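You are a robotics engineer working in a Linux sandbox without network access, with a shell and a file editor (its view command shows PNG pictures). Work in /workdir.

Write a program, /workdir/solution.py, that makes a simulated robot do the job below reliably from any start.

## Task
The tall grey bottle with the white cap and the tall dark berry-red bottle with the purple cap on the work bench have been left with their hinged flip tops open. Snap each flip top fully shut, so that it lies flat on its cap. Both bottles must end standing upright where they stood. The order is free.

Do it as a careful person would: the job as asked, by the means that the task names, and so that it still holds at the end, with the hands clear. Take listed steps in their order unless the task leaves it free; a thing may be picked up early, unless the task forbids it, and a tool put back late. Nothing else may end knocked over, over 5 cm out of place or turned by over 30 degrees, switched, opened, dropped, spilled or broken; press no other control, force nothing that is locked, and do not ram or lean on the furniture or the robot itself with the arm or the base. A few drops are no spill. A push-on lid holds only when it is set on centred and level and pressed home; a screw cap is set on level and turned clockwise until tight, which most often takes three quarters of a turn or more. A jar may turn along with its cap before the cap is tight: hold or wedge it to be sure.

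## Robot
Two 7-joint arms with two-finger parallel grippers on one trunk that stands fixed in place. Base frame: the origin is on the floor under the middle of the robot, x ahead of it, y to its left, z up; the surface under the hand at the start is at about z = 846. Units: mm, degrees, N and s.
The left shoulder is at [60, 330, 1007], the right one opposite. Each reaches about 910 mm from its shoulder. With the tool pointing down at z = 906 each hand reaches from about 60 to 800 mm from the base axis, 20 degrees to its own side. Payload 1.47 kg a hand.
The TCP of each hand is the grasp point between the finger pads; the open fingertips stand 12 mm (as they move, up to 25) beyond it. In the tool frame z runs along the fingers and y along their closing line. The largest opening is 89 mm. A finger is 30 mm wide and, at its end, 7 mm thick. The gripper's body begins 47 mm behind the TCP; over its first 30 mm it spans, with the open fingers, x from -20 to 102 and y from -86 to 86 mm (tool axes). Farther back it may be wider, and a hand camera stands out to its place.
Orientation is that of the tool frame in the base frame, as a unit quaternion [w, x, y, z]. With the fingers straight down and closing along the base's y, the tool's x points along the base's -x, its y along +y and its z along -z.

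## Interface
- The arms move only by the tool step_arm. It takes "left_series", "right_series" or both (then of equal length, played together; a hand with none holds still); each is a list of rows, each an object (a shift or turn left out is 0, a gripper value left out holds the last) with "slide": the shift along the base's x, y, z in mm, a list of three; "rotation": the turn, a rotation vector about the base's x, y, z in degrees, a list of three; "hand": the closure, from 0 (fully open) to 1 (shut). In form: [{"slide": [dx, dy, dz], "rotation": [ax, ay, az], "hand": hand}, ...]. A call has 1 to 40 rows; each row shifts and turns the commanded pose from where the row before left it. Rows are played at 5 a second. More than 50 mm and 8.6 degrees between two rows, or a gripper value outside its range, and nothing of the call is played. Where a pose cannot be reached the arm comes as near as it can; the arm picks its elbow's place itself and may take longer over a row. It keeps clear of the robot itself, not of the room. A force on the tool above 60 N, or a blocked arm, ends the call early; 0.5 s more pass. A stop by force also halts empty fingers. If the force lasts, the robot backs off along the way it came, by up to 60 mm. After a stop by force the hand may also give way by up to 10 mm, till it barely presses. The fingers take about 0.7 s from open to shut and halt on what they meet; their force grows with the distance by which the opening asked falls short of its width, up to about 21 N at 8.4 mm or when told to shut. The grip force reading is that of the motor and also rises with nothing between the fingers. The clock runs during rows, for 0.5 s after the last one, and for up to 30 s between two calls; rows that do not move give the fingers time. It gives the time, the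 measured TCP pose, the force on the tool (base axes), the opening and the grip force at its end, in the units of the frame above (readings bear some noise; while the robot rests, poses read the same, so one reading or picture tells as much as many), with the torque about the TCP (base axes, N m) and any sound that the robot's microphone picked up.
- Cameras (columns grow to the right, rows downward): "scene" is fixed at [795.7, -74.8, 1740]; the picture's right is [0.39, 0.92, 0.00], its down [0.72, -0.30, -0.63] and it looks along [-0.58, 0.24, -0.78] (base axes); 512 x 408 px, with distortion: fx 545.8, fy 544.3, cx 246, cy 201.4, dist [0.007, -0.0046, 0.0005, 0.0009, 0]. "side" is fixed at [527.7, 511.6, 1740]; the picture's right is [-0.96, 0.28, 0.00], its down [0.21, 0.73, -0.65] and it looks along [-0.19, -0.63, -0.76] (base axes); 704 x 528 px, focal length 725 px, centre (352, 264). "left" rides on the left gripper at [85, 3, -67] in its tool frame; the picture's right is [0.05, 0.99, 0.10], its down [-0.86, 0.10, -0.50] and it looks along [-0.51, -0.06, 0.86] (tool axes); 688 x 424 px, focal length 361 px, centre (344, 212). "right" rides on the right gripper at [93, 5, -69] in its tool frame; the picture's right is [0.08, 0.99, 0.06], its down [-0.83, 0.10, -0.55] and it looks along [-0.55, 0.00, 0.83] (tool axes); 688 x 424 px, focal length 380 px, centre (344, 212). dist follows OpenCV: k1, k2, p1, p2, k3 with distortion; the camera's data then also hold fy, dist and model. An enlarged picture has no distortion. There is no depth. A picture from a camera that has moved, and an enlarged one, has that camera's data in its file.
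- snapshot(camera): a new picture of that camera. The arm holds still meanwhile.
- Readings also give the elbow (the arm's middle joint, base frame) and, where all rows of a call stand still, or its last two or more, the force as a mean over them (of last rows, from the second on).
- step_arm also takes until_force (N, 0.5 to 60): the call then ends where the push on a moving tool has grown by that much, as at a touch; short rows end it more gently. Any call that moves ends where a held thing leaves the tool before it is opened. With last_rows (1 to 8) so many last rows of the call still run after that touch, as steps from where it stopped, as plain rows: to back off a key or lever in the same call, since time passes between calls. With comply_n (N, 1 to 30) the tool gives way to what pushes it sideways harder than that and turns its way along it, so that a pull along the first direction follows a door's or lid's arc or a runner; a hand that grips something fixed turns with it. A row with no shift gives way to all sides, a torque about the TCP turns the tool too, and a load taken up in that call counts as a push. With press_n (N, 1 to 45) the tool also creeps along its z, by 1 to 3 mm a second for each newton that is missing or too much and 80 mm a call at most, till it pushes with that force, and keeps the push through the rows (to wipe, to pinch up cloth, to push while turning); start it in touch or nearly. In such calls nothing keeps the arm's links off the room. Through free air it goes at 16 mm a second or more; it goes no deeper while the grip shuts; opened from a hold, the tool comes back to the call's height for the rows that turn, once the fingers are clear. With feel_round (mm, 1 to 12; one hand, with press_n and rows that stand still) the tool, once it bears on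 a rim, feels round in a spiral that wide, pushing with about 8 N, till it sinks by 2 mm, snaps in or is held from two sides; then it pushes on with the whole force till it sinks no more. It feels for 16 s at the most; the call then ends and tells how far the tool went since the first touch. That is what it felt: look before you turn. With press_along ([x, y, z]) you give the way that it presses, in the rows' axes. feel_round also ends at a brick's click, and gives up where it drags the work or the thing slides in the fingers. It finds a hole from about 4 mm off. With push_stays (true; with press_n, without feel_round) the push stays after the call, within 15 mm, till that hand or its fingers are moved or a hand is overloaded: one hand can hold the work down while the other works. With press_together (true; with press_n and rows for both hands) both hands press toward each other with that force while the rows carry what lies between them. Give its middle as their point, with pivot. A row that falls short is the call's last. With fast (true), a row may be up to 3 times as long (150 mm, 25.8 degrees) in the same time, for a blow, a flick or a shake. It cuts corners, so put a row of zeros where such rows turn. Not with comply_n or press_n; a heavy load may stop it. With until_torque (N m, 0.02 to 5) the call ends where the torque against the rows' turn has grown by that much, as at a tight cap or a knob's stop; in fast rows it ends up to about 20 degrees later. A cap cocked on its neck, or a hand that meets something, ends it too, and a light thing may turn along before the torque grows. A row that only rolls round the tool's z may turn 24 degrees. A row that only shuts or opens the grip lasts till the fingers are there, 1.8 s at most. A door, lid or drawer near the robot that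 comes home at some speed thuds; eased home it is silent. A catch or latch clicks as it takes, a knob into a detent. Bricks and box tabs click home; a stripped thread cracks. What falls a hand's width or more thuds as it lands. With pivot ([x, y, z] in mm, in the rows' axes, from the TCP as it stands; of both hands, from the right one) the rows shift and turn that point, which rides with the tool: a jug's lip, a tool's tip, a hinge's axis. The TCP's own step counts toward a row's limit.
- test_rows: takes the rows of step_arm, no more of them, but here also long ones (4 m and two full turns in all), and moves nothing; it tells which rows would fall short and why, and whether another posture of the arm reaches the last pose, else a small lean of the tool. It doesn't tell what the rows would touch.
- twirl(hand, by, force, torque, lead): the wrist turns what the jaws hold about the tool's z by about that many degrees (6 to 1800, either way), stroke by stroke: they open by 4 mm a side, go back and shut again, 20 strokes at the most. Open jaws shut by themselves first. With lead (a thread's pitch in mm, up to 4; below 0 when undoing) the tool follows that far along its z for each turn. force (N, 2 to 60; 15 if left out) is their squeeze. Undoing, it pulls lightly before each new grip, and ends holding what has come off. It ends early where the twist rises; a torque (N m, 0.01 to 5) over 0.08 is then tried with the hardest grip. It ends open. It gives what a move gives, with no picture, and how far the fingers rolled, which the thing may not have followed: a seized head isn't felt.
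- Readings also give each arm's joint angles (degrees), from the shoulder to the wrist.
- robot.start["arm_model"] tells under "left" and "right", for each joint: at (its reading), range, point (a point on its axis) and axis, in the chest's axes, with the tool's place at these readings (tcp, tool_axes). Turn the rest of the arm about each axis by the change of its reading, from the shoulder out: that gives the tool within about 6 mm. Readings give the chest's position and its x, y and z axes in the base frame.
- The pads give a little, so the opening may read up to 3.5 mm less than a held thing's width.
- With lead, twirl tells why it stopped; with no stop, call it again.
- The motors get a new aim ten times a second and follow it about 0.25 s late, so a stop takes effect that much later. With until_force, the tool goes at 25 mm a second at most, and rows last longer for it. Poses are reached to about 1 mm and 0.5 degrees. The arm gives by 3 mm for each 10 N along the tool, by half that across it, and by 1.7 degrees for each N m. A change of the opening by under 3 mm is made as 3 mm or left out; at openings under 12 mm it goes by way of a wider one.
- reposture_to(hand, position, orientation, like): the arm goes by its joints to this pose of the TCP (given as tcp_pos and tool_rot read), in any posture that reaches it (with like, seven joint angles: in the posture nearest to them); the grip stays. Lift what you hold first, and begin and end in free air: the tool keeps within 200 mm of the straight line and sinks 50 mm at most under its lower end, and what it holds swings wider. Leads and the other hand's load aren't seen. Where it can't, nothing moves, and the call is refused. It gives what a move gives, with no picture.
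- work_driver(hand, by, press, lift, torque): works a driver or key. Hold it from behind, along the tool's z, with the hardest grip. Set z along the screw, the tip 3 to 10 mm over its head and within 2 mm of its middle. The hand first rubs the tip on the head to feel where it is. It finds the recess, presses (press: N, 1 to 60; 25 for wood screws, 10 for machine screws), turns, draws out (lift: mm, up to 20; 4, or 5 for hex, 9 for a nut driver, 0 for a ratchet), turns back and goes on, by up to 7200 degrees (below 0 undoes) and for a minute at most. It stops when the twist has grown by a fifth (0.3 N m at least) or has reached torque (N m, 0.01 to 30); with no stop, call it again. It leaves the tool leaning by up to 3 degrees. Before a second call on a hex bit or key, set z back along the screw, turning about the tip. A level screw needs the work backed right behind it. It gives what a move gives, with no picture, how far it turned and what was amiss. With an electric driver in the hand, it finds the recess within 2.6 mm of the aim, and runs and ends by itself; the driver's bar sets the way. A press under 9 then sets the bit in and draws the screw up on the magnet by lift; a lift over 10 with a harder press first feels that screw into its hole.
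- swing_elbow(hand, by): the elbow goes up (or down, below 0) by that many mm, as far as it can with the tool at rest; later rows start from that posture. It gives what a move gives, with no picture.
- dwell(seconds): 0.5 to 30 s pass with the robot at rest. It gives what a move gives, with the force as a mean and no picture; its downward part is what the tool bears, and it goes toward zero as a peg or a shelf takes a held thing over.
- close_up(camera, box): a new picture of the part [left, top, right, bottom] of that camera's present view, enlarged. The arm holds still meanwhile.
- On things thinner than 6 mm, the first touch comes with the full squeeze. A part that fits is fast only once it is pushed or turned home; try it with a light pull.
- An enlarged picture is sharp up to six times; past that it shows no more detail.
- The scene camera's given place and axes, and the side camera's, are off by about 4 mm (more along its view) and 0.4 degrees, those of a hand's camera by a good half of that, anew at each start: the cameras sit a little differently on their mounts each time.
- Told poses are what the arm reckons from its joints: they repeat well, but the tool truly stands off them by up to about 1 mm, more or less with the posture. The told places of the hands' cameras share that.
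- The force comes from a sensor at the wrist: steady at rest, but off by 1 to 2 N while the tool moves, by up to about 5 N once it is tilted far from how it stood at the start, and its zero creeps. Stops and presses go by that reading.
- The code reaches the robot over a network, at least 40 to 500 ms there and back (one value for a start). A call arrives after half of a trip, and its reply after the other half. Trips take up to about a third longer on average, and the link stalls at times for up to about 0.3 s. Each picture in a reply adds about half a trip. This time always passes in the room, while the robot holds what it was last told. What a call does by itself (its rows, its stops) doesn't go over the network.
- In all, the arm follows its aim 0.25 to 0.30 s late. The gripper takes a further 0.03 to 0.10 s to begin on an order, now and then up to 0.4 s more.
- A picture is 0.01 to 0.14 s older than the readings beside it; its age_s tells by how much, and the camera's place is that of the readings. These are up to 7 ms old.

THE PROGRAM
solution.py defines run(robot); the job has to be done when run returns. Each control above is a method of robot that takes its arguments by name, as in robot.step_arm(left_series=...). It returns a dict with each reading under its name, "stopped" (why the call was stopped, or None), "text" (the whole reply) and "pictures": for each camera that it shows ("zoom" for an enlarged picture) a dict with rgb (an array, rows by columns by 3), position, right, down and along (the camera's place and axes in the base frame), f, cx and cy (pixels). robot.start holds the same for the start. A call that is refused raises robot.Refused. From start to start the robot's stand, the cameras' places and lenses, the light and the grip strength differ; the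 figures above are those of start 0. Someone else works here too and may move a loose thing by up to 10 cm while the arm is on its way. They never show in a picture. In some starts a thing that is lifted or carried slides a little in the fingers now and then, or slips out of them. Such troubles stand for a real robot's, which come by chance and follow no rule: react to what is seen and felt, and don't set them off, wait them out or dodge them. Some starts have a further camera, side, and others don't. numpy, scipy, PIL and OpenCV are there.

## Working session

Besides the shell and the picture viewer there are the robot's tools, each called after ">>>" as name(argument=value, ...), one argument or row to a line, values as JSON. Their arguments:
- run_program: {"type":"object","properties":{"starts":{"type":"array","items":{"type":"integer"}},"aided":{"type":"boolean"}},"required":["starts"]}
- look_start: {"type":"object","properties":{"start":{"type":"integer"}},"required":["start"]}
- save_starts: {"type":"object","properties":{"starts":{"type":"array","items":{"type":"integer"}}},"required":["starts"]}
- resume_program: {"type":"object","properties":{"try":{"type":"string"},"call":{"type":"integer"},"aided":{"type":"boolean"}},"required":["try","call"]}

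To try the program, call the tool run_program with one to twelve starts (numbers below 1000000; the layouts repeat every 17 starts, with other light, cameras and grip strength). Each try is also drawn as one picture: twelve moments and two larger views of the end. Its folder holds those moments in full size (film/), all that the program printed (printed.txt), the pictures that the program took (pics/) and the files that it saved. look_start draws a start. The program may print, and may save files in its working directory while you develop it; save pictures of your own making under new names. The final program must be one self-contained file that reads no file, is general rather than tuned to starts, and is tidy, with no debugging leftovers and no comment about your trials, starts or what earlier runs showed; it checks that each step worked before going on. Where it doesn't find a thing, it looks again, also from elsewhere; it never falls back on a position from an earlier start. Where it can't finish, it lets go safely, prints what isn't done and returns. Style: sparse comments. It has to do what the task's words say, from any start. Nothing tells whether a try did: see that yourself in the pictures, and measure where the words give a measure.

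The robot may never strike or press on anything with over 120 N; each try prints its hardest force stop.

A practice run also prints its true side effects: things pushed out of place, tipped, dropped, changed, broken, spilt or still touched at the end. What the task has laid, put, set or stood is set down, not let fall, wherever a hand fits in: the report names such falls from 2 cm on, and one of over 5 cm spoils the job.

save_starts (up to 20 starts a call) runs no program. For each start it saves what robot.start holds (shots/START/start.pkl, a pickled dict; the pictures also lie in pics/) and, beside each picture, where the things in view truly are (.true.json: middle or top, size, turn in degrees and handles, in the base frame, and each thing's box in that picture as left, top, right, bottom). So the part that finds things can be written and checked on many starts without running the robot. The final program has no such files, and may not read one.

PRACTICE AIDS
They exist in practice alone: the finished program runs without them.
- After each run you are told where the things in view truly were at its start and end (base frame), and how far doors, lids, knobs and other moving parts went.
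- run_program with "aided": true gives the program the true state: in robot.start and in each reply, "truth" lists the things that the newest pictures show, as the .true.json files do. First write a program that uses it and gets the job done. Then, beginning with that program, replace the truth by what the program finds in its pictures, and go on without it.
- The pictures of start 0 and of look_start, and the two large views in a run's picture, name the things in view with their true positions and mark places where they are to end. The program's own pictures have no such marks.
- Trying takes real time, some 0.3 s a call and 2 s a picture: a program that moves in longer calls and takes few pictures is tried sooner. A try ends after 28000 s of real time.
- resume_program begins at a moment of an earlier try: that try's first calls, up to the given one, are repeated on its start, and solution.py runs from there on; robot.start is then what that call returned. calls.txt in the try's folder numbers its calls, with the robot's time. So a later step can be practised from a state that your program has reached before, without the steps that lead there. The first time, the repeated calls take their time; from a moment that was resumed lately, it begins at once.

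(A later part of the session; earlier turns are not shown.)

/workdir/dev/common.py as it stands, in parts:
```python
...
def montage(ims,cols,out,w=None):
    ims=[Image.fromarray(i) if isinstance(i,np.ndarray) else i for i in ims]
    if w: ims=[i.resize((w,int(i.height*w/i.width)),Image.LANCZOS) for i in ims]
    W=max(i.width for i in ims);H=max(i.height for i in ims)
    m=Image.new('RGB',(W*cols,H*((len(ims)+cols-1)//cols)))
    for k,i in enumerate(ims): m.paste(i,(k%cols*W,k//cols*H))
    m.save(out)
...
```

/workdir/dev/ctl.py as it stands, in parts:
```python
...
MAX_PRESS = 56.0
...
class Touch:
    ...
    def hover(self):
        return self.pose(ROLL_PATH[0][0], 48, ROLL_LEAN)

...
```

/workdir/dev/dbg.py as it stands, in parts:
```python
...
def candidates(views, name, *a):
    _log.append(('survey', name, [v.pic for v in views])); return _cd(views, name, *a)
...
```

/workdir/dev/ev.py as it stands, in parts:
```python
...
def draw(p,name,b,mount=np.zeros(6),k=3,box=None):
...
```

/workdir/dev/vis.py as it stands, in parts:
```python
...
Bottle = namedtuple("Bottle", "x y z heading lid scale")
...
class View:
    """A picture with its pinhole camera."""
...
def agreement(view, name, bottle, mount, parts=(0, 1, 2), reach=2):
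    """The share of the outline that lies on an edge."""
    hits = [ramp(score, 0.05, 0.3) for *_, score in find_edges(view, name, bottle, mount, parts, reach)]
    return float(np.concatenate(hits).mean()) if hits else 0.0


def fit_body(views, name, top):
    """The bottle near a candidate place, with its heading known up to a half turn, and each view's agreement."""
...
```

```bash
cd /workdir/dev; cat ctl.py; cat dbg.py; ls ../runs
```

```text
SIDES = {"left": 1, "right": -1}
SHOULDER = np.array([60.0, 330.0, 1007.0])
WRIST_BACK, WRIST_ASIDE, WRIST_REACH = 247.0, 76.0, 640.0
FINGERS_DOWN = Rotation.from_quat([0, 1, 0, 0])
TIP_LENGTH, TIP_HALF_THICKNESS = 25.0, 6.0
OPEN, SHUT = 0.0, 1.0
MAX_PRESS = 56.0
FLAT = 3.5
ATTEMPTS = 6

# Survey poses: TCP x, y to the hand's own side, z, and lean.
SURVEYS = [(400, 150, 1290, 15), (370, 260, 1270, 20), (430, 120, 1260, 30), (350, 200, 1300, 0)]
# Close views: yaw off the line from the shoulder, TCP behind and over the cap, and lean.
CLOSE_VIEWS = [(50, 70, 90, 45), (90, 70, 65, 20), (135, 40, 65, 5)]
# The fingertips' way over the lid, ahead of and over the cap's middle. It follows the
# arc of the lid's top edge: a level push would tip the bottle sooner than turn the hinge.
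ROLL_PATH = [(-36, 33.0), (-9, 27.4), (-4, 26.0), (0, 24.2), (3, 22.0), (6, 18.5)]
ROLL_LEAN = 15.0
PRESS_AHEAD, RESTING_HEIGHT, FLAT_HEIGHT = 18.0, 12.5, 9.0


class Setback(Exception):
    """A step did not work; the bottle has to be looked at again."""


def lean_towards(heading, angle):
    return angle * np.cross(level(heading), UP)


def make_pose(position, yaw, lean):
    """A pose is the TCP, a yaw that counts whole turns, and a level rotation vector."""
    return np.array([*position, yaw, *lean[:2]], float)


def attitude(pose):
    return turn((*pose[4:], 0), 1) * turn(UP, pose[3]) * FINGERS_DOWN


class Arm:
    def __init__(self, robot, hand):
        self.robot, self.hand, self.side = robot, hand, SIDES[hand]
        self.shoulder = SHOULDER * (1, self.side, 1)
        self.reading = robot.start
        self.aim = self.measured()
        self.clicks = 0

    @property
    def force(self):
        return np.array(self.reading[f"{self.hand}_force"], float)

    def bearing(self, point):
        return np.degrees(np.arctan2(point[1] - self.shoulder[1], point[0] - self.shoulder[0]))

    def measured(self):
        position = self.reading[f"{self.hand}_tcp_pos"]
        tool = Rotation.from_quat(np.roll(self.reading[f"{self.hand}_tool_rot"], -1))
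        along = tool.apply(UP)
        lean = lean_towards(np.degrees(np.arctan2(along[1], along[0])), np.degrees(np.arctan2(np.hypot(*along[:2]), -along[2])))
        yaw = (turn(lean, -1) * tool * FINGERS_DOWN.inv()).as_rotvec(degrees=True)[2]
        wound = self.bearing(position) + self.side * (self.reading[f"{self.hand}_joint angles"][6] + 180)
        return make_pose(position, yaw + 360 * round((wound - yaw) / 360), lean)

    def reaches(self, pose):
        along = attitude(pose).apply(UP)
        span = pose[:3] - WRIST_BACK * along - self.shoulder
        return np.hypot(span @ along, np.linalg.norm(np.cross(span, along)) - WRIST_ASIDE) < WRIST_REACH

    def rows(self, poses, speed):
        rows, last = [], self.aim
        for pose in poses:
            change = pose - last
            count = int(max(np.linalg.norm(change[:3]) * 5 / speed, (abs(change[3]) + np.hypot(*change[4:])) / 8)) + 1
            for here in np.linspace(last, pose, count + 1)[1:]:
                rotation = (attitude(here) * attitude(last).inv()).as_rotvec(degrees=True)
                rows.append({"slide": (here - last)[:3].tolist(), "rotation": rotation.tolist()})
                last = here
        return rows

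    def move(self, *poses, speed=180.0, grip=None, **options):
        """Goes through the poses at speed mm/s; false if it was stopped or fell short."""
        rows = self.rows(poses, speed)
        if grip is not None:
            rows[0]["hand"] = grip
        for first in range(0, len(rows), 40):
            self.reading = self.robot.step_arm(**{f"{self.hand}_series": rows[first:first + 40]}, **options)
            self.clicks += "click" in str(self.reading.get("heard"))
            if self.reading["stopped"] or f"{self.hand} hand out of reach" in self.reading["text"]:
                self.aim = self.measured()
                return False
        self.aim = poses[-1]
        return True

    def rise_to(self, height, speed=60.0):
        """Lifts the hand, drawing it in where the arm is too short to go straight up."""
        pose = self.aim.copy()
        if pose[2] < height:
            pose[2] = height
            while not self.reaches(pose):
                pose[:3] -= 5 * level(self.bearing(pose))
            self.move(pose, speed=speed)

    def park(self):
        self.move(make_pose((320, self.side * 340, 1240), self.side * 30, np.zeros(3)), grip=OPEN)

    def look(self):
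        return View(self.robot.snapshot(camera=self.hand)["pictures"][self.hand])


class Touch:
    """How one arm's shut fingertips meet one lid."""

    def __init__(self, arm, bottle, skew, roll):
        self.arm, self.bottle = arm, bottle
        self.heading = bottle.heading + skew
        bearing = arm.bearing(bottle)
        self.yaw = bearing + arm.side * ((arm.side * (self.heading - bearing) - 15) % 180 + 15)
        self.roll = lean_towards(self.yaw + 90, roll)
        self.tip = np.array([0, -np.sign(roll) * TIP_HALF_THICKNESS, TIP_LENGTH])

    def pose(self, ahead, over, lean=0.0):
        pose = make_pose(place(self.bottle, np.array([ahead, 0.0, over]), False), self.yaw,
                         self.roll + lean_towards(self.heading, lean))
        pose[:3] -= attitude(pose).apply(self.tip)
        return pose

    def hover(self):
        return self.pose(ROLL_PATH[0][0], 48, ROLL_LEAN)

    def poised(self):
        return self.pose(8, 26)

    @classmethod
    def plan(cls, arm, bottle):
        """The most upright tool that reaches; a far bottle takes a sideways lean."""
        for roll in range(0, 31, 5):
            for skew in (0, 15, -15, 30, -30, 45, -45):
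                for way in (1, -1):
                    touch = cls(arm, bottle, skew, way * roll)
                    if all(map(arm.reaches, (touch.hover(), touch.poised(), touch.pose(PRESS_AHEAD, 20)))):
                        return touch
        raise Setback("it stands out of reach")


def locate(robot, arms, name):
    """Finds the bottle on the bench, from one survey pose after another."""
    for x, y, z, lean in SURVEYS:
        for arm in arms:
            position = (x, arm.side * y, z)
            yaw = arm.bearing(position) + arm.side * 20
            arm.move(make_pose(position, yaw, lean_towards(-arm.side * 15, lean)), grip=OPEN)
        near = [arm.look() for arm in arms]
        far = [View(robot.snapshot(camera=camera)["pictures"][camera])
               for camera in ("scene", "side") if camera in robot.start["pictures"]]
        fits = [fit_body(near, name, top) for top, _ in candidates(near + far, name)]
        bottle, shares = max(fits, key=lambda fit: sum(fit[1]))
        if max(shares) > 0.7 and abs(bottle.z - np.mean(TOP_HEIGHTS)) < 35:
            return bottle
    raise Setback("it was not found standing on the bench")


def inspect(arm, name, rough, swing):
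    """Measures the bottle and its lid from three sides."""
    views = []
    bearing = arm.bearing(rough)
    for off, behind, over, lean in CLOSE_VIEWS:
        yaw = bearing + arm.side * (off + swing)
        pose = make_pose(rough[:3] - behind * level(yaw) + over * UP, yaw, lean_towards(yaw, lean))
        while not arm.reaches(pose):
            pose += make_pose(-4 * level(bearing), 0, lean_towards(bearing, 1))
        arm.move(pose, grip=OPEN)
        views.append(arm.look())
    bottle, mount = fit_lid(views, name, rough)
    if min(agreement(view, name, bottle, mount) for view in views) < 0.5:
        raise Setback("the close views disagree")
    return bottle, mount


def approach(touch, name, mount):
    """Hovers behind the lid and makes sure that the bottle is still there."""
    arm = touch.arm
    above = touch.hover()
    above[2] = max(above[2], arm.aim[2] + 15)
    if not arm.move(touch.hover(), speed=100) or not arm.move(arm.aim, grip=SHUT):
        raise Setback("the hand did not get over the lid")
    if agreement(arm.look(), name, touch.bottle, mount, reach=3) < 0.45:
        raise Setback("it is no longer where it was measured")


def roll_down(touch):
    """Swings the lid down until it rests on its catch."""
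    arm = touch.arm
    path = [touch.pose(ahead, over, ROLL_LEAN) for ahead, over in ROLL_PATH]
    lifted = touch.pose(ROLL_PATH[-1][0], 26, ROLL_LEAN)
    if not (arm.move(path[0], speed=25, until_force=8) and arm.move(*path, speed=6, until_force=12)
            and arm.move(lifted, touch.poised(), speed=10)):
        raise Setback("the lid did not swing freely")
    free = arm.move(touch.pose(PRESS_AHEAD - 2, RESTING_HEIGHT), touch.pose(PRESS_AHEAD, FLAT_HEIGHT - 9), speed=5, until_force=4)
    if free or not arm.reading["stopped"]:
        raise Setback("the lid was not felt")


def press_home(touch):
    """Presses on the lid's front, harder step by step, until it clicks."""
    arm = touch.arm
    contact = touch.pose(PRESS_AHEAD, RESTING_HEIGHT)
    contact[2] = arm.measured()[2]
    down = make_pose(-UP, 0, np.zeros(3))
    arm.move(arm.aim - 4 * down, contact - 4 * down, speed=10)
    clicks, zero = arm.clicks, arm.force
    depth = 3.0
    while arm.move(contact + depth * down, speed=10) and arm.clicks == clicks:
        push = arm.force - zero
        room = MAX_PRESS - np.linalg.norm(arm.force)
        if room < 1.5 or contact[2] - arm.measured()[2] > 6 or np.hypot(*push[:2]) > 10:
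            break
        stiffness = max(push[2] / depth, 1.3)
        depth += min(6.0, room) / stiffness
    arm.move(contact - 5 * down, speed=20)
    return arm.clicks > clicks


def shut_flip_top(robot, arms, name):
    """Returns None once the lid is seen lying flat, or else what stood in the way."""
    bottle, trouble = None, None
    for attempt in range(ATTEMPTS + 1):
        try:
            bottle = bottle or locate(robot, arms, name)
            arms.sort(key=lambda arm: np.linalg.norm(arm.shoulder - bottle[:3]))
            arm, idle = arms
            idle.park()
            bottle, mount = inspect(arm, name, bottle, (0, 10, -10)[attempt % 3])
            if bottle.lid < FLAT:
                return None
            trouble = f"its lid is still open by {bottle.lid:.0f} degrees"
            if attempt < ATTEMPTS:
                touch = Touch.plan(arm, bottle)
                try:
                    approach(touch, name, mount)
                    roll_down(touch)
                    press_home(touch)
                finally:
                    arm.rise_to(bottle.z + 70)
        except (Setback, robot.Refused) as setback:
            bottle, trouble = None, str(setback)
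    return trouble


def run(robot):
    arms = [Arm(robot, hand) for hand in SIDES]
    for name in BODIES:
        trouble = shut_flip_top(robot, arms, name)
        print(f"Not done: the {name} bottle: {trouble}." if trouble else f"The {name} bottle's flip top is shut.")
    for arm in arms:
        arm.park()


# ---- development logging ----
import pickle as _pk, time as _tm
_out = open('out.txt', 'w'); _log = []
def _P(*a): print(*a, file=_out, flush=True)
np.set_printoptions(suppress=True, precision=1, linewidth=200)
_vi = View.__init__
def _vinit(s, p): _vi(s, p); s.pic = p
View.__init__ = _vinit
_fl = fit_lid
def fit_lid(views, name, rough):
    b, m = _fl(views, name, rough)
    _P(' fit', name[:4], np.array(b), m[:3], [round(agreement(v, name, b, m), 2) for v in views], [round(agreement(v, name, b, m, (2,)), 2) for v in views])
    _log.append(('fit', name, [v.pic for v in views], tuple(rough), tuple(b), m)); return b, m
_cd = candidates
def candidates(views, name, *a):
    _log.append(('survey', name, [v.pic for v in views])); return _cd(views, name, *a)
_lo = locate
def locate(*a):
    b = _lo(*a); _P('locate', a[2], np.array(b)); return b
_ap = approach
def approach(touch, name, mount):
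    lk = touch.arm.look
    def look():
        v = lk(); _P(' hover %s yaw %.0f skew %.0f' % (touch.arm.hand, touch.yaw, touch.heading - touch.bottle.heading), touch.roll, round(agreement(v, name, touch.bottle, mount, reach=3), 2))
        _log.append(('hover', name, [v.pic], None, tuple(touch.bottle), mount)); return v
    touch.arm.look = look
    try: return _ap(touch, name, mount)
    finally: del touch.arm.look
_ph = press_home; _trace = []
def press_home(touch, *a):
    z = touch.arm.measured()[2] - touch.pose(PRESS_AHEAD, RESTING_HEIGHT)[2]; _trace.clear(); c = touch.arm.clicks
    try: return _ph(touch, *a)
    finally:
        F = np.array([t[0] for t in _trace])
        _P(' press touch dz %.1f' % z, 'Fmax %.0f side %.1f' % (F[:, 2].max(), np.hypot(*F[:, :2].T).max()), 'click at', [(i - len(_trace), round(float(t[0][2]))) for i, t in enumerate(_trace) if t[1]])
_mv = Arm.move
def _move(s, *a, **k):
    ok = _mv(s, *a, **k); _trace.append((s.force, s.reading.get('heard')))
    if s.reading.get('heard') not in (None, 'click'): _P('  HEARD', s.reading['heard'])
    if not ok and k.get('until_force') != 4: _P('  SHORT', s.hand, a[-1], (s.reading['stopped'] or '')[:70], [v for q, v in s.reading.items() if 'reach' in q])
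    return ok
Arm.move = _move
def _sb(s, m): Exception.__init__(s, m); _P('  SETBACK', m)
Setback.__init__ = _sb
_run = run
def run(robot):
    try: _run(robot)
    finally: _pk.dump(_log, open('log2.pkl', 'wb'))
002_start0
003_start0
004_start0
004_start2
005_start2
005_start4
006_start0
006_start1
006_start12
006_start2
006_start3
006_start6
007_start13
007_start17
007_start19
007_start2
007_start36
007_start53
007_start70
007_start87
008_start0
008_start1
008_start12
008_start3
```

```bash
cd /workdir/dev; cat common.py ev.py t2.py; ls ../runs/008_start0; cat ../runs/008_start*/out.txt
```

```text
import json,glob,pickle,os
import numpy as np
def truth(s):
    T={}
    for f in glob.glob(f'/workdir/shots/{s}/pics/*.true.json'):
        for t in json.load(open(f))['things']: T[t['name']]=t
    return T
def start(s): return pickle.load(open(f'/workdir/shots/{s}/start.pkl','rb'))
from PIL import Image
def montage(ims,cols,out,w=None):
    ims=[Image.fromarray(i) if isinstance(i,np.ndarray) else i for i in ims]
    if w: ims=[i.resize((w,int(i.height*w/i.width)),Image.LANCZOS) for i in ims]
    W=max(i.width for i in ims);H=max(i.height for i in ims)
    m=Image.new('RGB',(W*cols,H*((len(ims)+cols-1)//cols)))
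    for k,i in enumerate(ims): m.paste(i,(k%cols*W,k//cols*H))
    m.save(out)
def log(run): return pickle.load(open(glob.glob(f'/workdir/runs/{run}*/**/log.pkl',recursive=True)[0],'rb'))
def pic(e): return list(e['rep']['pictures'].values())[0]
def proj(c, P):
    d = np.asarray(P, float) - c['position']
    z = d @ c['along']
    return np.stack([c['cx'] + c['f'] * (d @ c['right']) / z, c['cy'] + c.get('fy', c['f']) * (d @ c['down']) / z], -1)
from common import *
import vis,cv2
from vis import *
NAME={'shampoo':'grey','conditioner':'berry-red'}
def true_bottle(T,n):
    t=T[n+' bottle'];f=T[n+' flip top']
    return Bottle(t['centre'][0],t['centre'][1],(t['foot_top_z'][1]+f['pivot'][2]-0.5)/2,t['yaw']-90,f['now'],1.0)
def draw(p,name,b,mount=np.zeros(6),k=3,box=None):
    v=View(p); im=cv2.resize(p['rgb'],None,fx=k,fy=k,interpolation=cv2.INTER_CUBIC)
    S=[]
    for part,pts,spots,nor in outline(v,name,b,mount,(0,1,2)):
        for s in spots: cv2.circle(im,tuple(np.round((s+.5)*k-.5).astype(int)),1,[(0,255,0),(255,255,0),(255,0,0)][part],-1)
        S.append(spots)
    S=np.vstack(S); c=(S.min(0)+S.max(0))/2
    w,h=box or (80,150)
    im=cv2.getRectSubPix(im,(2*w*k,2*h*k),tuple(c*k))
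    return im[::-1,::-1].copy()
from ev import *
import time,sys
np.set_printoptions(suppress=True,linewidth=200,precision=2)
R=[]
for r in sorted(glob.glob('/workdir/runs/00[67]*')):
    L=pickle.load(open(r+'/log.pkl','rb'))
    for n in NAME:
        E=[e for e in L if e['tag']==n+' view']
        t=true_bottle(E[0]['T'],n);V=[View(pic(e)) for e in E]
        g=Bottle(*(np.array(t)+np.random.uniform(-1,1,6)*[5,5,8,15,0,0]))
        b,m=fit_lid(V,NAME[n],g)
        R.append(np.array(b)-t)
        print(r[-11:],n[:4],R[-1],np.array([agreement(v,NAME[n],b,m) for v in V]),np.array([agreement(v,NAME[n],b,m,(2,)) for v in V]))
print(np.mean(R,0),np.std(R,0))
calls.txt
film
film.png
log2.pkl
out.txt
pics
printed.txt
solution.py
locate grey [ 465.4  198.6 1078.8  -43.     0.     1. ]
 fit grey [ 468.3  197.  1075.8  -41.4   70.3    1. ] [-1.1  0.3  1.1] [0.93, 0.86, 0.67] [0.96, 0.97, 0.81]
 hover left yaw 139 skew 0 [-0.  0.  0.] 0.69
 press touch dz -0.2 Fmax 26 side 1.1 click at [(-2, 26)]
 fit grey [ 468.   197.2 1076.7  -41.2   -0.3    1. ] [-0.9  1.2  1.4] [0.96, 0.87, 0.73] [0.94, 1.0, 0.83]
locate berry-red [ 514.3  -40.6 1071.7   63.5    0.     1. ]
 fit berr [ 517.8  -41.7 1070.5   64.2   75.8    1. ] [ 0.4 -1.2  4.8] [0.94, 0.96, 0.94] [0.91, 0.94, 0.95]
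 hover right yaw -116 skew 0 [-0. -0.  0.] 0.6
 press touch dz 0.3 Fmax 29 side 1.4 click at [(-2, 29)]
 fit berr [ 517.2  -42.1 1071.7  244.8    0.6    1. ] [-0.2 -0.4  2.8] [0.97, 0.92, 0.71] [0.97, 0.75, 0.06]
locate grey [ 522.8  149.  1076.8   18.8    0.     1. ]
 fit grey [ 527.6  149.9 1074.1   17.3   69.4    1. ] [0.5 0.  0.8] [0.97, 0.92, 0.85] [0.91, 0.93, 0.94]
 hover left yaw 17 skew 0 [ 0.  0. -0.] 0.92
 press touch dz -1.3 Fmax 18 side 0.8 click at [(-2, 18)]
 fit grey [ 528.   150.2 1074.   197.5   -0.8    1. ] [0.4 0.1 2.1] [0.95, 0.87, 0.68] [1.0, 0.92, 0.75]
locate berry-red [ 534.5  -70.2 1071.6  -55.1    0.     1. ]
 fit berr [ 539.5  -71.6 1067.5  -53.2   71.2    1. ] [-1.7 -0.7  1. ] [0.96, 0.99, 0.69] [0.93, 1.0, 0.13]
 hover right yaw -53 skew 0 [ 0. -0.  0.] 0.93
 press touch dz 1.0 Fmax 22 side 2.6 click at [(-2, 22)]
 fit berr [ 540.1  -71.4 1067.9  -53.2    0.     1. ] [-1.3 -0.6 -0.5] [0.98, 0.96, 0.74] [1.0, 1.0, 0.21]
locate grey [ 550.3  164.4 1086.2   36.1    0.     1. ]
 fit grey [ 553.6  164.5 1083.4   32.    61.     1. ] [-1.3 -0.1 -1.5] [0.97, 0.93, 0.73] [0.93, 0.93, 0.42]
 hover left yaw 32 skew 0 [ 0.  0. -0.] 0.91
 press touch dz -0.3 Fmax 8 side 1.3 click at [(-2, 8)]
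 fit grey [ 553.2  164.7 1084.2   32.3   -0.2    1. ] [-0.7  0.5 -2.7] [1.0, 0.95, 0.74] [1.0, 0.98, 0.61]
locate berry-red [ 576.9  -67.8 1076.7   60.8    0.     1. ]
 fit berr [ 576.   -68.  1077.9   61.3   65.2    1. ] [-0.9 -1.3  5.5] [0.96, 0.95, 0.94] [0.93, 0.96, 1.0]
 hover right yaw -119 skew 0 [-0. -0.  0.] 0.52
 press touch dz 0.4 Fmax 29 side 3.3 click at [(-2, 29)]
 fit berr [ 575.4  -68.2 1079.4   61.1   -0.1    1. ] [-1.   0.   4.4] [0.98, 0.96, 0.89] [0.98, 1.0, 0.94]
locate grey [ 579.6   83.  1091.8   64.8    0.     1. ]
 fit grey [ 581.5   83.5 1089.5   55.5   65.8    1. ] [-0.2  0.7 -1.5] [0.98, 0.97, 0.9] [0.95, 1.0, 0.98]
 hover left yaw 56 skew 0 [ 0.  0. -0.] 0.89
 press touch dz -2.5 Fmax 17 side 1.7 click at [(-2, 17)]
 fit grey [ 581.6   84.  1088.5   56.3    0.5    1. ] [-0.3  0.3 -1.6] [0.99, 0.98, 0.87] [1.0, 1.0, 0.96]
locate berry-red [ 574.  -162.1 1082.1  -18.     0.     1. ]
 fit berr [ 573.6 -160.4 1085.3  -19.    55.3    1. ] [-0.1  0.9  3.7] [0.8, 0.98, 0.79] [0.42, 0.99, 0.34]
 hover right yaw -19 skew 0 [ 0. -0.  0.] 0.92
 press touch dz -2.8 Fmax 22 side 1.5 click at [(-2, 22)]
 fit berr [ 573.8 -160.  1083.8  -18.8    0.     1. ] [ 0.3 -0.1  5.4] [0.99, 0.94, 0.77] [0.98, 0.93, 0.2]
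```

```bash
cd /workdir/dev; cat > t3.py <<'E'
from ev import *
import sys
np.set_printoptions(suppress=True,linewidth=200,precision=2)
ims=[]
for r in sorted(glob.glob('/workdir/runs/%s*'%sys.argv[1])):
    L=pickle.load(open(r+'/log2.pkl','rb'))
    for e in L:
        if e[0]=='hover':
            _,name,pics,_,b,m=e; b=Bottle(*b); v=View(pics[0])
            sh=[]
            for d in (3,5,8,15,30):
                sh.append(max(agreement(v,name,b._replace(x=b.x+d*np.cos(a),y=b.y+d*np.sin(a)),m,reach=3) for a in np.linspace(0,6.28,12,endpoint=False)))
            print(r[-11:],name[:4],round(agreement(v,name,b,m,reach=3),2),[round(agreement(v,name,b,m,(p,),reach=3),2) for p in range(3)],np.array(sh))
            ims.append(draw(pics[0],name,b,m,k=2,box=(110,130)))
montage(ims[:12],4,'/tmp/m.png')
E
python t3.py 008
```

```text
/008_start0 grey 0.69 [0.33, 0.93, 0.98] [0.42 0.35 0.38 0.34 0.35]
/008_start0 berr 0.6 [0.11, 0.82, 0.99] [0.42 0.33 0.29 0.23 0.33]
/008_start1 grey 0.92 [0.99, 1.0, 0.68] [0.76 0.59 0.42 0.36 0.21]
/008_start1 berr 0.93 [1.0, 1.0, 0.72] [0.78 0.71 0.56 0.47 0.29]
008_start12 grey 0.91 [0.97, 1.0, 0.67] [0.8  0.73 0.6  0.42 0.33]
008_start12 berr 0.52 [0.06, 0.92, 0.93] [0.33 0.28 0.2  0.28 0.27]
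/008_start3 grey 0.89 [0.94, 1.0, 0.67] [0.79 0.75 0.65 0.52 0.37]
/008_start3 berr 0.92 [1.0, 1.0, 0.67] [0.88 0.76 0.54 0.47 0.36]
```

View /tmp/m.png

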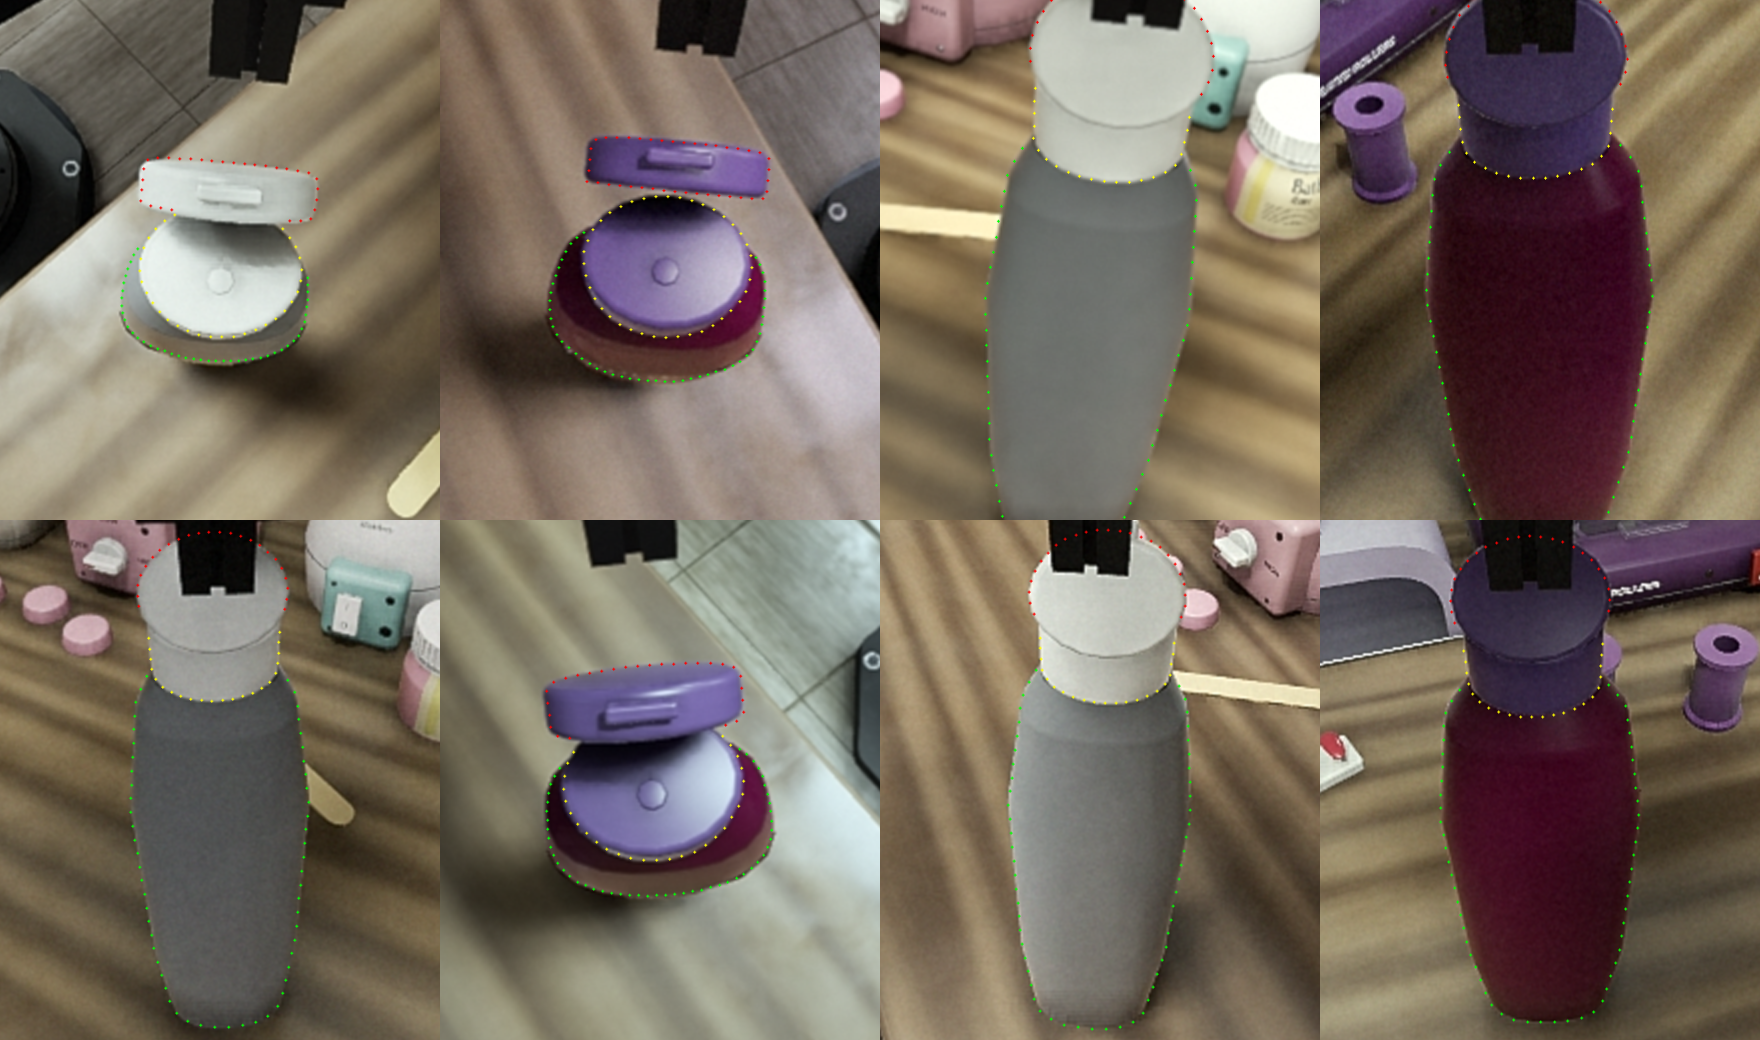

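```bash
cd /workdir/dev; sed -i 's/,m,reach=3) for a/,m,(1,2),reach=3) for a/; s/round(agreement(v,name,b,m,reach=3),2),\[/round(agreement(v,name,b,m,(1,2),reach=3),2),[/' t3.py; python t3.py 008
```

```text
/008_start0 grey 0.95 [0.33, 0.93, 0.98] [0.59 0.52 0.4  0.4  0.35]
/008_start0 berr 0.9 [0.11, 0.82, 0.99] [0.63 0.48 0.44 0.31 0.31]
/008_start1 grey 0.83 [0.99, 1.0, 0.68] [0.59 0.44 0.35 0.36 0.31]
/008_start1 berr 0.85 [1.0, 1.0, 0.72] [0.63 0.53 0.44 0.41 0.45]
008_start12 grey 0.83 [0.97, 1.0, 0.67] [0.65 0.51 0.37 0.31 0.48]
008_start12 berr 0.93 [0.06, 0.92, 0.93] [0.56 0.43 0.33 0.36 0.33]
/008_start3 grey 0.82 [0.94, 1.0, 0.67] [0.66 0.59 0.44 0.4  0.52]
/008_start3 berr 0.83 [1.0, 1.0, 0.67] [0.77 0.61 0.44 0.53 0.43]
```

```bash
cd /workdir/dev; python - <<'E'
s=open('ctl.py').read()
s=s.replace("""    above = touch.hover()
    above[2] = max(above[2], arm.aim[2] + 15)
""","")
s=s.replace("touch.bottle, mount, reach=3) < 0.45","touch.bottle, mount, (1, 2), 3) < 0.65")
s=s.replace("MAX_PRESS = 56.0\n","FIRM_PRESS, HARDEST_PRESS = 56.0, 64.0\n")
s=s.replace("def press_home(touch):","def press_home(touch, limit):").replace("room = MAX_PRESS -","room = limit -")
s=s.replace("    return arm.clicks > clicks\n","")
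s=s.replace("                    press_home(touch)\n","                    press_home(touch, HARDEST_PRESS if bottle.lid < AJAR else FIRM_PRESS)\n")
s=s.replace("FLAT = 3.5\n","FLAT, AJAR = 3.5, 15.0\n")
open('ctl.py','w').write(s)
d=open('dbg.py').read()
d=d.replace("touch.bottle, mount, reach=3), 2)","touch.bottle, mount, (1, 2), 3), 2)")
open('dbg.py','w').write(d)
open('skip.py','w').write('''
_ph2 = press_home; _n = [0]
def press_home(touch, limit):
    if limit > 60: _ph2(touch, limit)
''')
E
cat vis.py ctl.py dbg.py skip.py > ../solution.py
cat > t4.py <<'E'
from ev import *
import sys
np.set_printoptions(suppress=True,linewidth=200,precision=2)
for r in sorted(glob.glob('/workdir/runs/%s*'%sys.argv[1])):
    L=pickle.load(open(r+'/log2.pkl','rb'))
    for e in L:
        if e[0]=='survey':
            _,name,pics=e; V=[View(p) for p in pics]
            t=[np.array(f[4]) for f in L if f[0]=='fit' and f[1]==name][0]
            o=[]
            for top,sc in candidates(V,name):
                b,sh=fit_body(V[:2],name,top)
                o.append('sc %.2f d %3.0f->%3.0f sh %.2f %.2f'%(sc,np.linalg.norm(top-t[:3]),np.linalg.norm(b[:3]-t[:3]),*sh))
            print(r[-11:],name[:4],len(V),' | '.join(o))
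E
python t4.py 008
```

```text
/008_start0 grey 4 sc 2.52 d  21->  5 sh 0.84 0.75 | sc 1.44 d 390->391 sh 0.69 0.38 | sc 1.31 d 448->419 sh 0.78 0.48
/008_start0 berr 4 sc 3.57 d  11->  4 sh 0.86 0.98 | sc 0.15 d 316->318 sh 0.75 0.49 | sc 0.11 d 216->210 sh 0.68 0.54
/008_start1 grey 4 sc 3.59 d  24->  6 sh 0.97 0.96 | sc 1.72 d 228->232 sh 0.47 0.66 | sc 1.36 d 430->423 sh 0.58 0.56
/008_start1 berr 4 sc 4.93 d  11->  7 sh 1.00 0.94 | sc 0.15 d 309->289 sh 0.52 0.42 | sc 0.10 d 181->188 sh 0.36 0.37
008_start12 grey 4 sc 3.38 d   9->  4 sh 0.95 0.94 | sc 1.67 d 249->249 sh 0.56 0.50 | sc 1.27 d 124->126 sh 0.71 0.35
008_start12 berr 4 sc 3.64 d  15->  2 sh 0.92 0.99 | sc 0.37 d 139->136 sh 0.76 0.32 | sc 0.14 d 111->114 sh 0.58 0.56
/008_start3 grey 4 sc 3.79 d  14->  3 sh 0.95 0.99 | sc 1.51 d 249->260 sh 0.36 0.71 | sc 1.27 d 280->283 sh 0.59 0.60
/008_start3 berr 4 sc 5.28 d  12->  4 sh 0.98 1.00 | sc 0.08 d 190->185 sh 0.29 0.39 | sc 0.00 d 305->297 sh 0.45 0.65
```

>>> run_program(
  starts=[2,6,5,7,8,9],
)

```text
start 2: the program ran to its end; ended at 222 s after 117 calls; force stops 0; side effects: none; picture: runs/009_start2/film.png
truly, at the start (base frame, mm): shampoo flip top middle [561.0, 118.0, 1089.0], turned to 76.3 degrees (shut 0.0, open 150.0); conditioner flip top middle [567.0, -118.0, 1084.0], turned to 65.0 degrees (shut 0.0, open 150.0); conditioner bottle middle [579.0, -116.0, 956.0], turned 99.0 degrees; shampoo bottle middle [574.0, 126.0, 958.0], turned 121.0 degrees
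truly, at the end (base frame, mm): shampoo flip top middle [574.0, 126.0, 1079.0], turned to -0.0 degrees (shut 0.0, open 150.0); conditioner flip top middle [579.0, -116.0, 1074.0], turned to -0.0 degrees (shut 0.0, open 150.0); shampoo bottle middle [574.0, 126.0, 958.0], turned 121.0 degrees
truly, parts that move: shampoo flip top turns from 0 (shut) to 150 (open) degrees: 76.3 at the start, -0 to 76.3 on the way, -0 at the end; conditioner flip top turns from 0 (shut) to 150 (open) degrees: 65 at the start, -0 to 65 on the way, -0 at the end; face steamer switch turns from -12 (shut) to 12 (open) degrees: -12 at the start, -12 to -12 on the way, -12 at the end; nail lamp start button slides from 0 (shut) to 2 (open) mm: -0 at the start, -0 to -0 on the way, -0 at the end; wax warmer dial turns from 0 (shut) to 180 (open) degrees: 0 at the start, 0 to 0 on the way, 0 at the end; roller set switch turns from -12 (shut) to 12 (open) degrees: -12 at the start, -12 to -12 on the way, -12 at the end; roller set lid turns from 0 (shut) to 105 (open) degrees: -0 at the start, -0 to -0 on the way, -0 at the end
The grey bottle's flip top is shut.
The berry-red bottle's flip top is shut.

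start 6: the program ran to its end; ended at 249 s after 146 calls; force stops 2, the hardest at 62 N; side effects: none; picture: runs/009_start6/film.png
truly, at the start (base frame, mm): shampoo flip top middle [498.0, 133.0, 1104.0], turned to 65.0 degrees (shut 0.0, open 150.0); conditioner flip top middle [485.0, -131.0, 1099.0], turned to 65.0 degrees (shut 0.0, open 150.0); conditioner bottle middle [497.0, -130.0, 971.0], turned 95.0 degrees; shampoo bottle middle [505.0, 123.0, 974.0], turned 39.0 degrees
truly, at the end (base frame, mm): shampoo flip top middle [506.0, 123.0, 1094.0], turned to -0.0 degrees (shut 0.0, open 150.0); conditioner flip top middle [497.0, -130.0, 1089.0], turned to -0.0 degrees (shut 0.0, open 150.0); conditioner bottle middle [497.0, -130.0, 971.0], turned 95.0 degrees; shampoo bottle middle [506.0, 123.0, 974.0], turned 39.0 degrees
truly, parts that move: shampoo flip top turns from 0 (shut) to 150 (open) degrees: 65 at the start, -0 to 65 on the way, -0 at the end; conditioner flip top turns from 0 (shut) to 150 (open) degrees: 65 at the start, -0 to 65 on the way, -0 at the end; face steamer switch turns from -12 (shut) to 12 (open) degrees: -12 at the start, -12 to -12 on the way, -12 at the end; nail lamp start button slides from 0 (shut) to 2 (open) mm: -0 at the start, -0 to -0 on the way, -0 at the end; wax warmer dial turns from 0 (shut) to 180 (open) degrees: 0 at the start, 0 to 0 on the way, 0 at the end; roller set switch turns from -12 (shut) to 12 (open) degrees: -12 at the start, -12 to -12 on the way, -12 at the end; roller set lid turns from 0 (shut) to 105 (open) degrees: -0 at the start, -0 to -0 on the way, -0 at the end
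The grey bottle's flip top is shut.
The berry-red bottle's flip top is shut.

start 5: the program ran to its end; ended at 210 s after 112 calls; force stops 0; side effects: none; picture: runs/009_start5/film.png
truly, at the start (base frame, mm): shampoo flip top middle [518.0, 179.0, 1090.0], turned to 65.0 degrees (shut 0.0, open 150.0); conditioner flip top middle [542.0, -71.0, 1085.0], turned to 65.0 degrees (shut 0.0, open 150.0); conditioner bottle middle [550.0, -61.0, 957.0], turned 144.0 degrees
truly, at the end (base frame, mm): shampoo flip top middle [530.0, 183.0, 1080.0], turned to -0.0 degrees (shut 0.0, open 150.0); conditioner flip top middle [549.0, -61.0, 1075.0], turned to -0.0 degrees (shut 0.0, open 150.0); shampoo bottle middle [530.0, 183.0, 959.0], turned 111.0 degrees
truly, parts that move: shampoo flip top turns from 0 (shut) to 150 (open) degrees: 65 at the start, -0 to 65 on the way, -0 at the end; conditioner flip top turns from 0 (shut) to 150 (open) degrees: 65 at the start, -0 to 65 on the way, -0 at the end; face steamer switch turns from -12 (shut) to 12 (open) degrees: -12 at the start, -12 to -12 on the way, -12 at the end; nail lamp start button slides from 0 (shut) to 2 (open) mm: -0 at the start, -0 to -0 on the way, -0 at the end; wax warmer dial turns from 0 (shut) to 180 (open) degrees: 0 at the start, 0 to 0 on the way, 0 at the end; roller set switch turns from -12 (shut) to 12 (open) degrees: -12 at the start, -12 to -12 on the way, -12 at the end; roller set lid turns from 0 (shut) to 105 (open) degrees: -0 at the start, -0 to -0 on the way, -0 at the end
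The grey bottle's flip top is shut.
The berry-red bottle's flip top is shut.

start 7: the program ran to its end; ended at 197 s after 104 calls; force stops 0; side effects: none; picture: runs/009_start7/film.png
truly, at the start (base frame, mm): shampoo flip top middle [517.0, 106.0, 1088.0], turned to 65.0 degrees (shut 0.0, open 150.0); conditioner flip top middle [487.0, -138.0, 1083.0], turned to 65.0 degrees (shut 0.0, open 150.0); shampoo bottle middle [529.0, 105.0, 957.0], turned 84.0 degrees; conditioner bottle middle [498.0, -132.0, 955.0], turned 121.0 degrees
truly, at the end (base frame, mm): shampoo flip top middle [530.0, 105.0, 1077.0], turned to -0.0 degrees (shut 0.0, open 150.0); conditioner flip top middle [498.0, -132.0, 1072.0], turned to -0.0 degrees (shut 0.0, open 150.0); conditioner bottle middle [498.0, -132.0, 955.0], turned 121.0 degrees; shampoo bottle middle [529.0, 105.0, 957.0], turned 84.0 degrees
truly, parts that move: shampoo flip top turns from 0 (shut) to 150 (open) degrees: 65 at the start, -0 to 65 on the way, -0 at the end; conditioner flip top turns from 0 (shut) to 150 (open) degrees: 65 at the start, -0 to 65 on the way, -0 at the end; face steamer switch turns from -12 (shut) to 12 (open) degrees: -12 at the start, -12 to -12 on the way, -12 at the end; nail lamp start button slides from 0 (shut) to 2 (open) mm: -0 at the start, -0 to -0 on the way, -0 at the end; wax warmer dial turns from 0 (shut) to 180 (open) degrees: 0 at the start, 0 to 0 on the way, 0 at the end; roller set switch turns from -12 (shut) to 12 (open) degrees: -12 at the start, -12 to -12 on the way, -12 at the end; roller set lid turns from 0 (shut) to 105 (open) degrees: -0 at the start, -0 to -0 on the way, -0 at the end
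The grey bottle's flip top is shut.
The berry-red bottle's flip top is shut.

start 8: the program ran to its end; ended at 202 s after 105 calls; force stops 0; side effects: none; picture: runs/009_start8/film.png
truly, at the start (base frame, mm): shampoo flip top middle [517.0, 165.0, 1094.0], turned to 59.4 degrees (shut 0.0, open 150.0); conditioner flip top middle [558.0, -70.0, 1089.0], turned to 65.0 degrees (shut 0.0, open 150.0); conditioner bottle middle [567.0, -62.0, 961.0], turned 133.0 degrees; shampoo bottle middle [528.0, 168.0, 964.0], turned 107.0 degrees
truly, at the end (base frame, mm): shampoo flip top middle [527.0, 168.0, 1084.0], turned to -0.0 degrees (shut 0.0, open 150.0); conditioner flip top middle [567.0, -62.0, 1079.0], turned to -0.0 degrees (shut 0.0, open 150.0); shampoo bottle middle [527.0, 168.0, 964.0], turned 107.0 degrees
truly, parts that move: shampoo flip top turns from 0 (shut) to 150 (open) degrees: 59.4 at the start, -0 to 59.4 on the way, -0 at the end; conditioner flip top turns from 0 (shut) to 150 (open) degrees: 65 at the start, -0 to 65 on the way, -0 at the end; face steamer switch turns from -12 (shut) to 12 (open) degrees: -12 at the start, -12 to -12 on the way, -12 at the end; nail lamp start button slides from 0 (shut) to 2 (open) mm: -0 at the start, -0 to -0 on the way, -0 at the end; wax warmer dial turns from 0 (shut) to 180 (open) degrees: 0 at the start, 0 to 0 on the way, 0 at the end; roller set switch turns from -12 (shut) to 12 (open) degrees: -12 at the start, -12 to -12 on the way, -12 at the end; roller set lid turns from 0 (shut) to 105 (open) degrees: -0 at the start, -0 to -0 on the way, -0 at the end
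The grey bottle's flip top is shut.
The berry-red bottle's flip top is shut.

start 9: the program ran to its end; ended at 234 s after 113 calls; force stops 0; side effects: none; picture: runs/009_start9/film.png
truly, at the start (base frame, mm): shampoo flip top middle [563.0, 171.0, 1099.0], turned to 65.0 degrees (shut 0.0, open 150.0); conditioner flip top middle [543.0, -87.0, 1094.0], turned to 70.2 degrees (shut 0.0, open 150.0); conditioner bottle middle [554.0, -80.0, 966.0], turned 124.0 degrees
truly, at the end (base frame, mm): shampoo flip top middle [575.0, 171.0, 1088.0], turned to -0.0 degrees (shut 0.0, open 150.0); conditioner flip top middle [554.0, -80.0, 1083.0], turned to -0.0 degrees (shut 0.0, open 150.0); shampoo bottle middle [575.0, 171.0, 968.0], turned 91.0 degrees
truly, parts that move: shampoo flip top turns from 0 (shut) to 150 (open) degrees: 65 at the start, -0 to 65 on the way, -0 at the end; conditioner flip top turns from 0 (shut) to 150 (open) degrees: 70.2 at the start, -0 to 70.2 on the way, -0 at the end; face steamer switch turns from -12 (shut) to 12 (open) degrees: -12 at the start, -12 to -12 on the way, -12 at the end; nail lamp start button slides from 0 (shut) to 2 (open) mm: -0 at the start, -0 to -0 on the way, -0 at the end; wax warmer dial turns from 0 (shut) to 180 (open) degrees: 0 at the start, 0 to 0 on the way, 0 at the end; roller set switch turns from -12 (shut) to 12 (open) degrees: -12 at the start, -12 to -12 on the way, -12 at the end
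The grey bottle's flip top is shut.
The berry-red bottle's flip top is shut.
```

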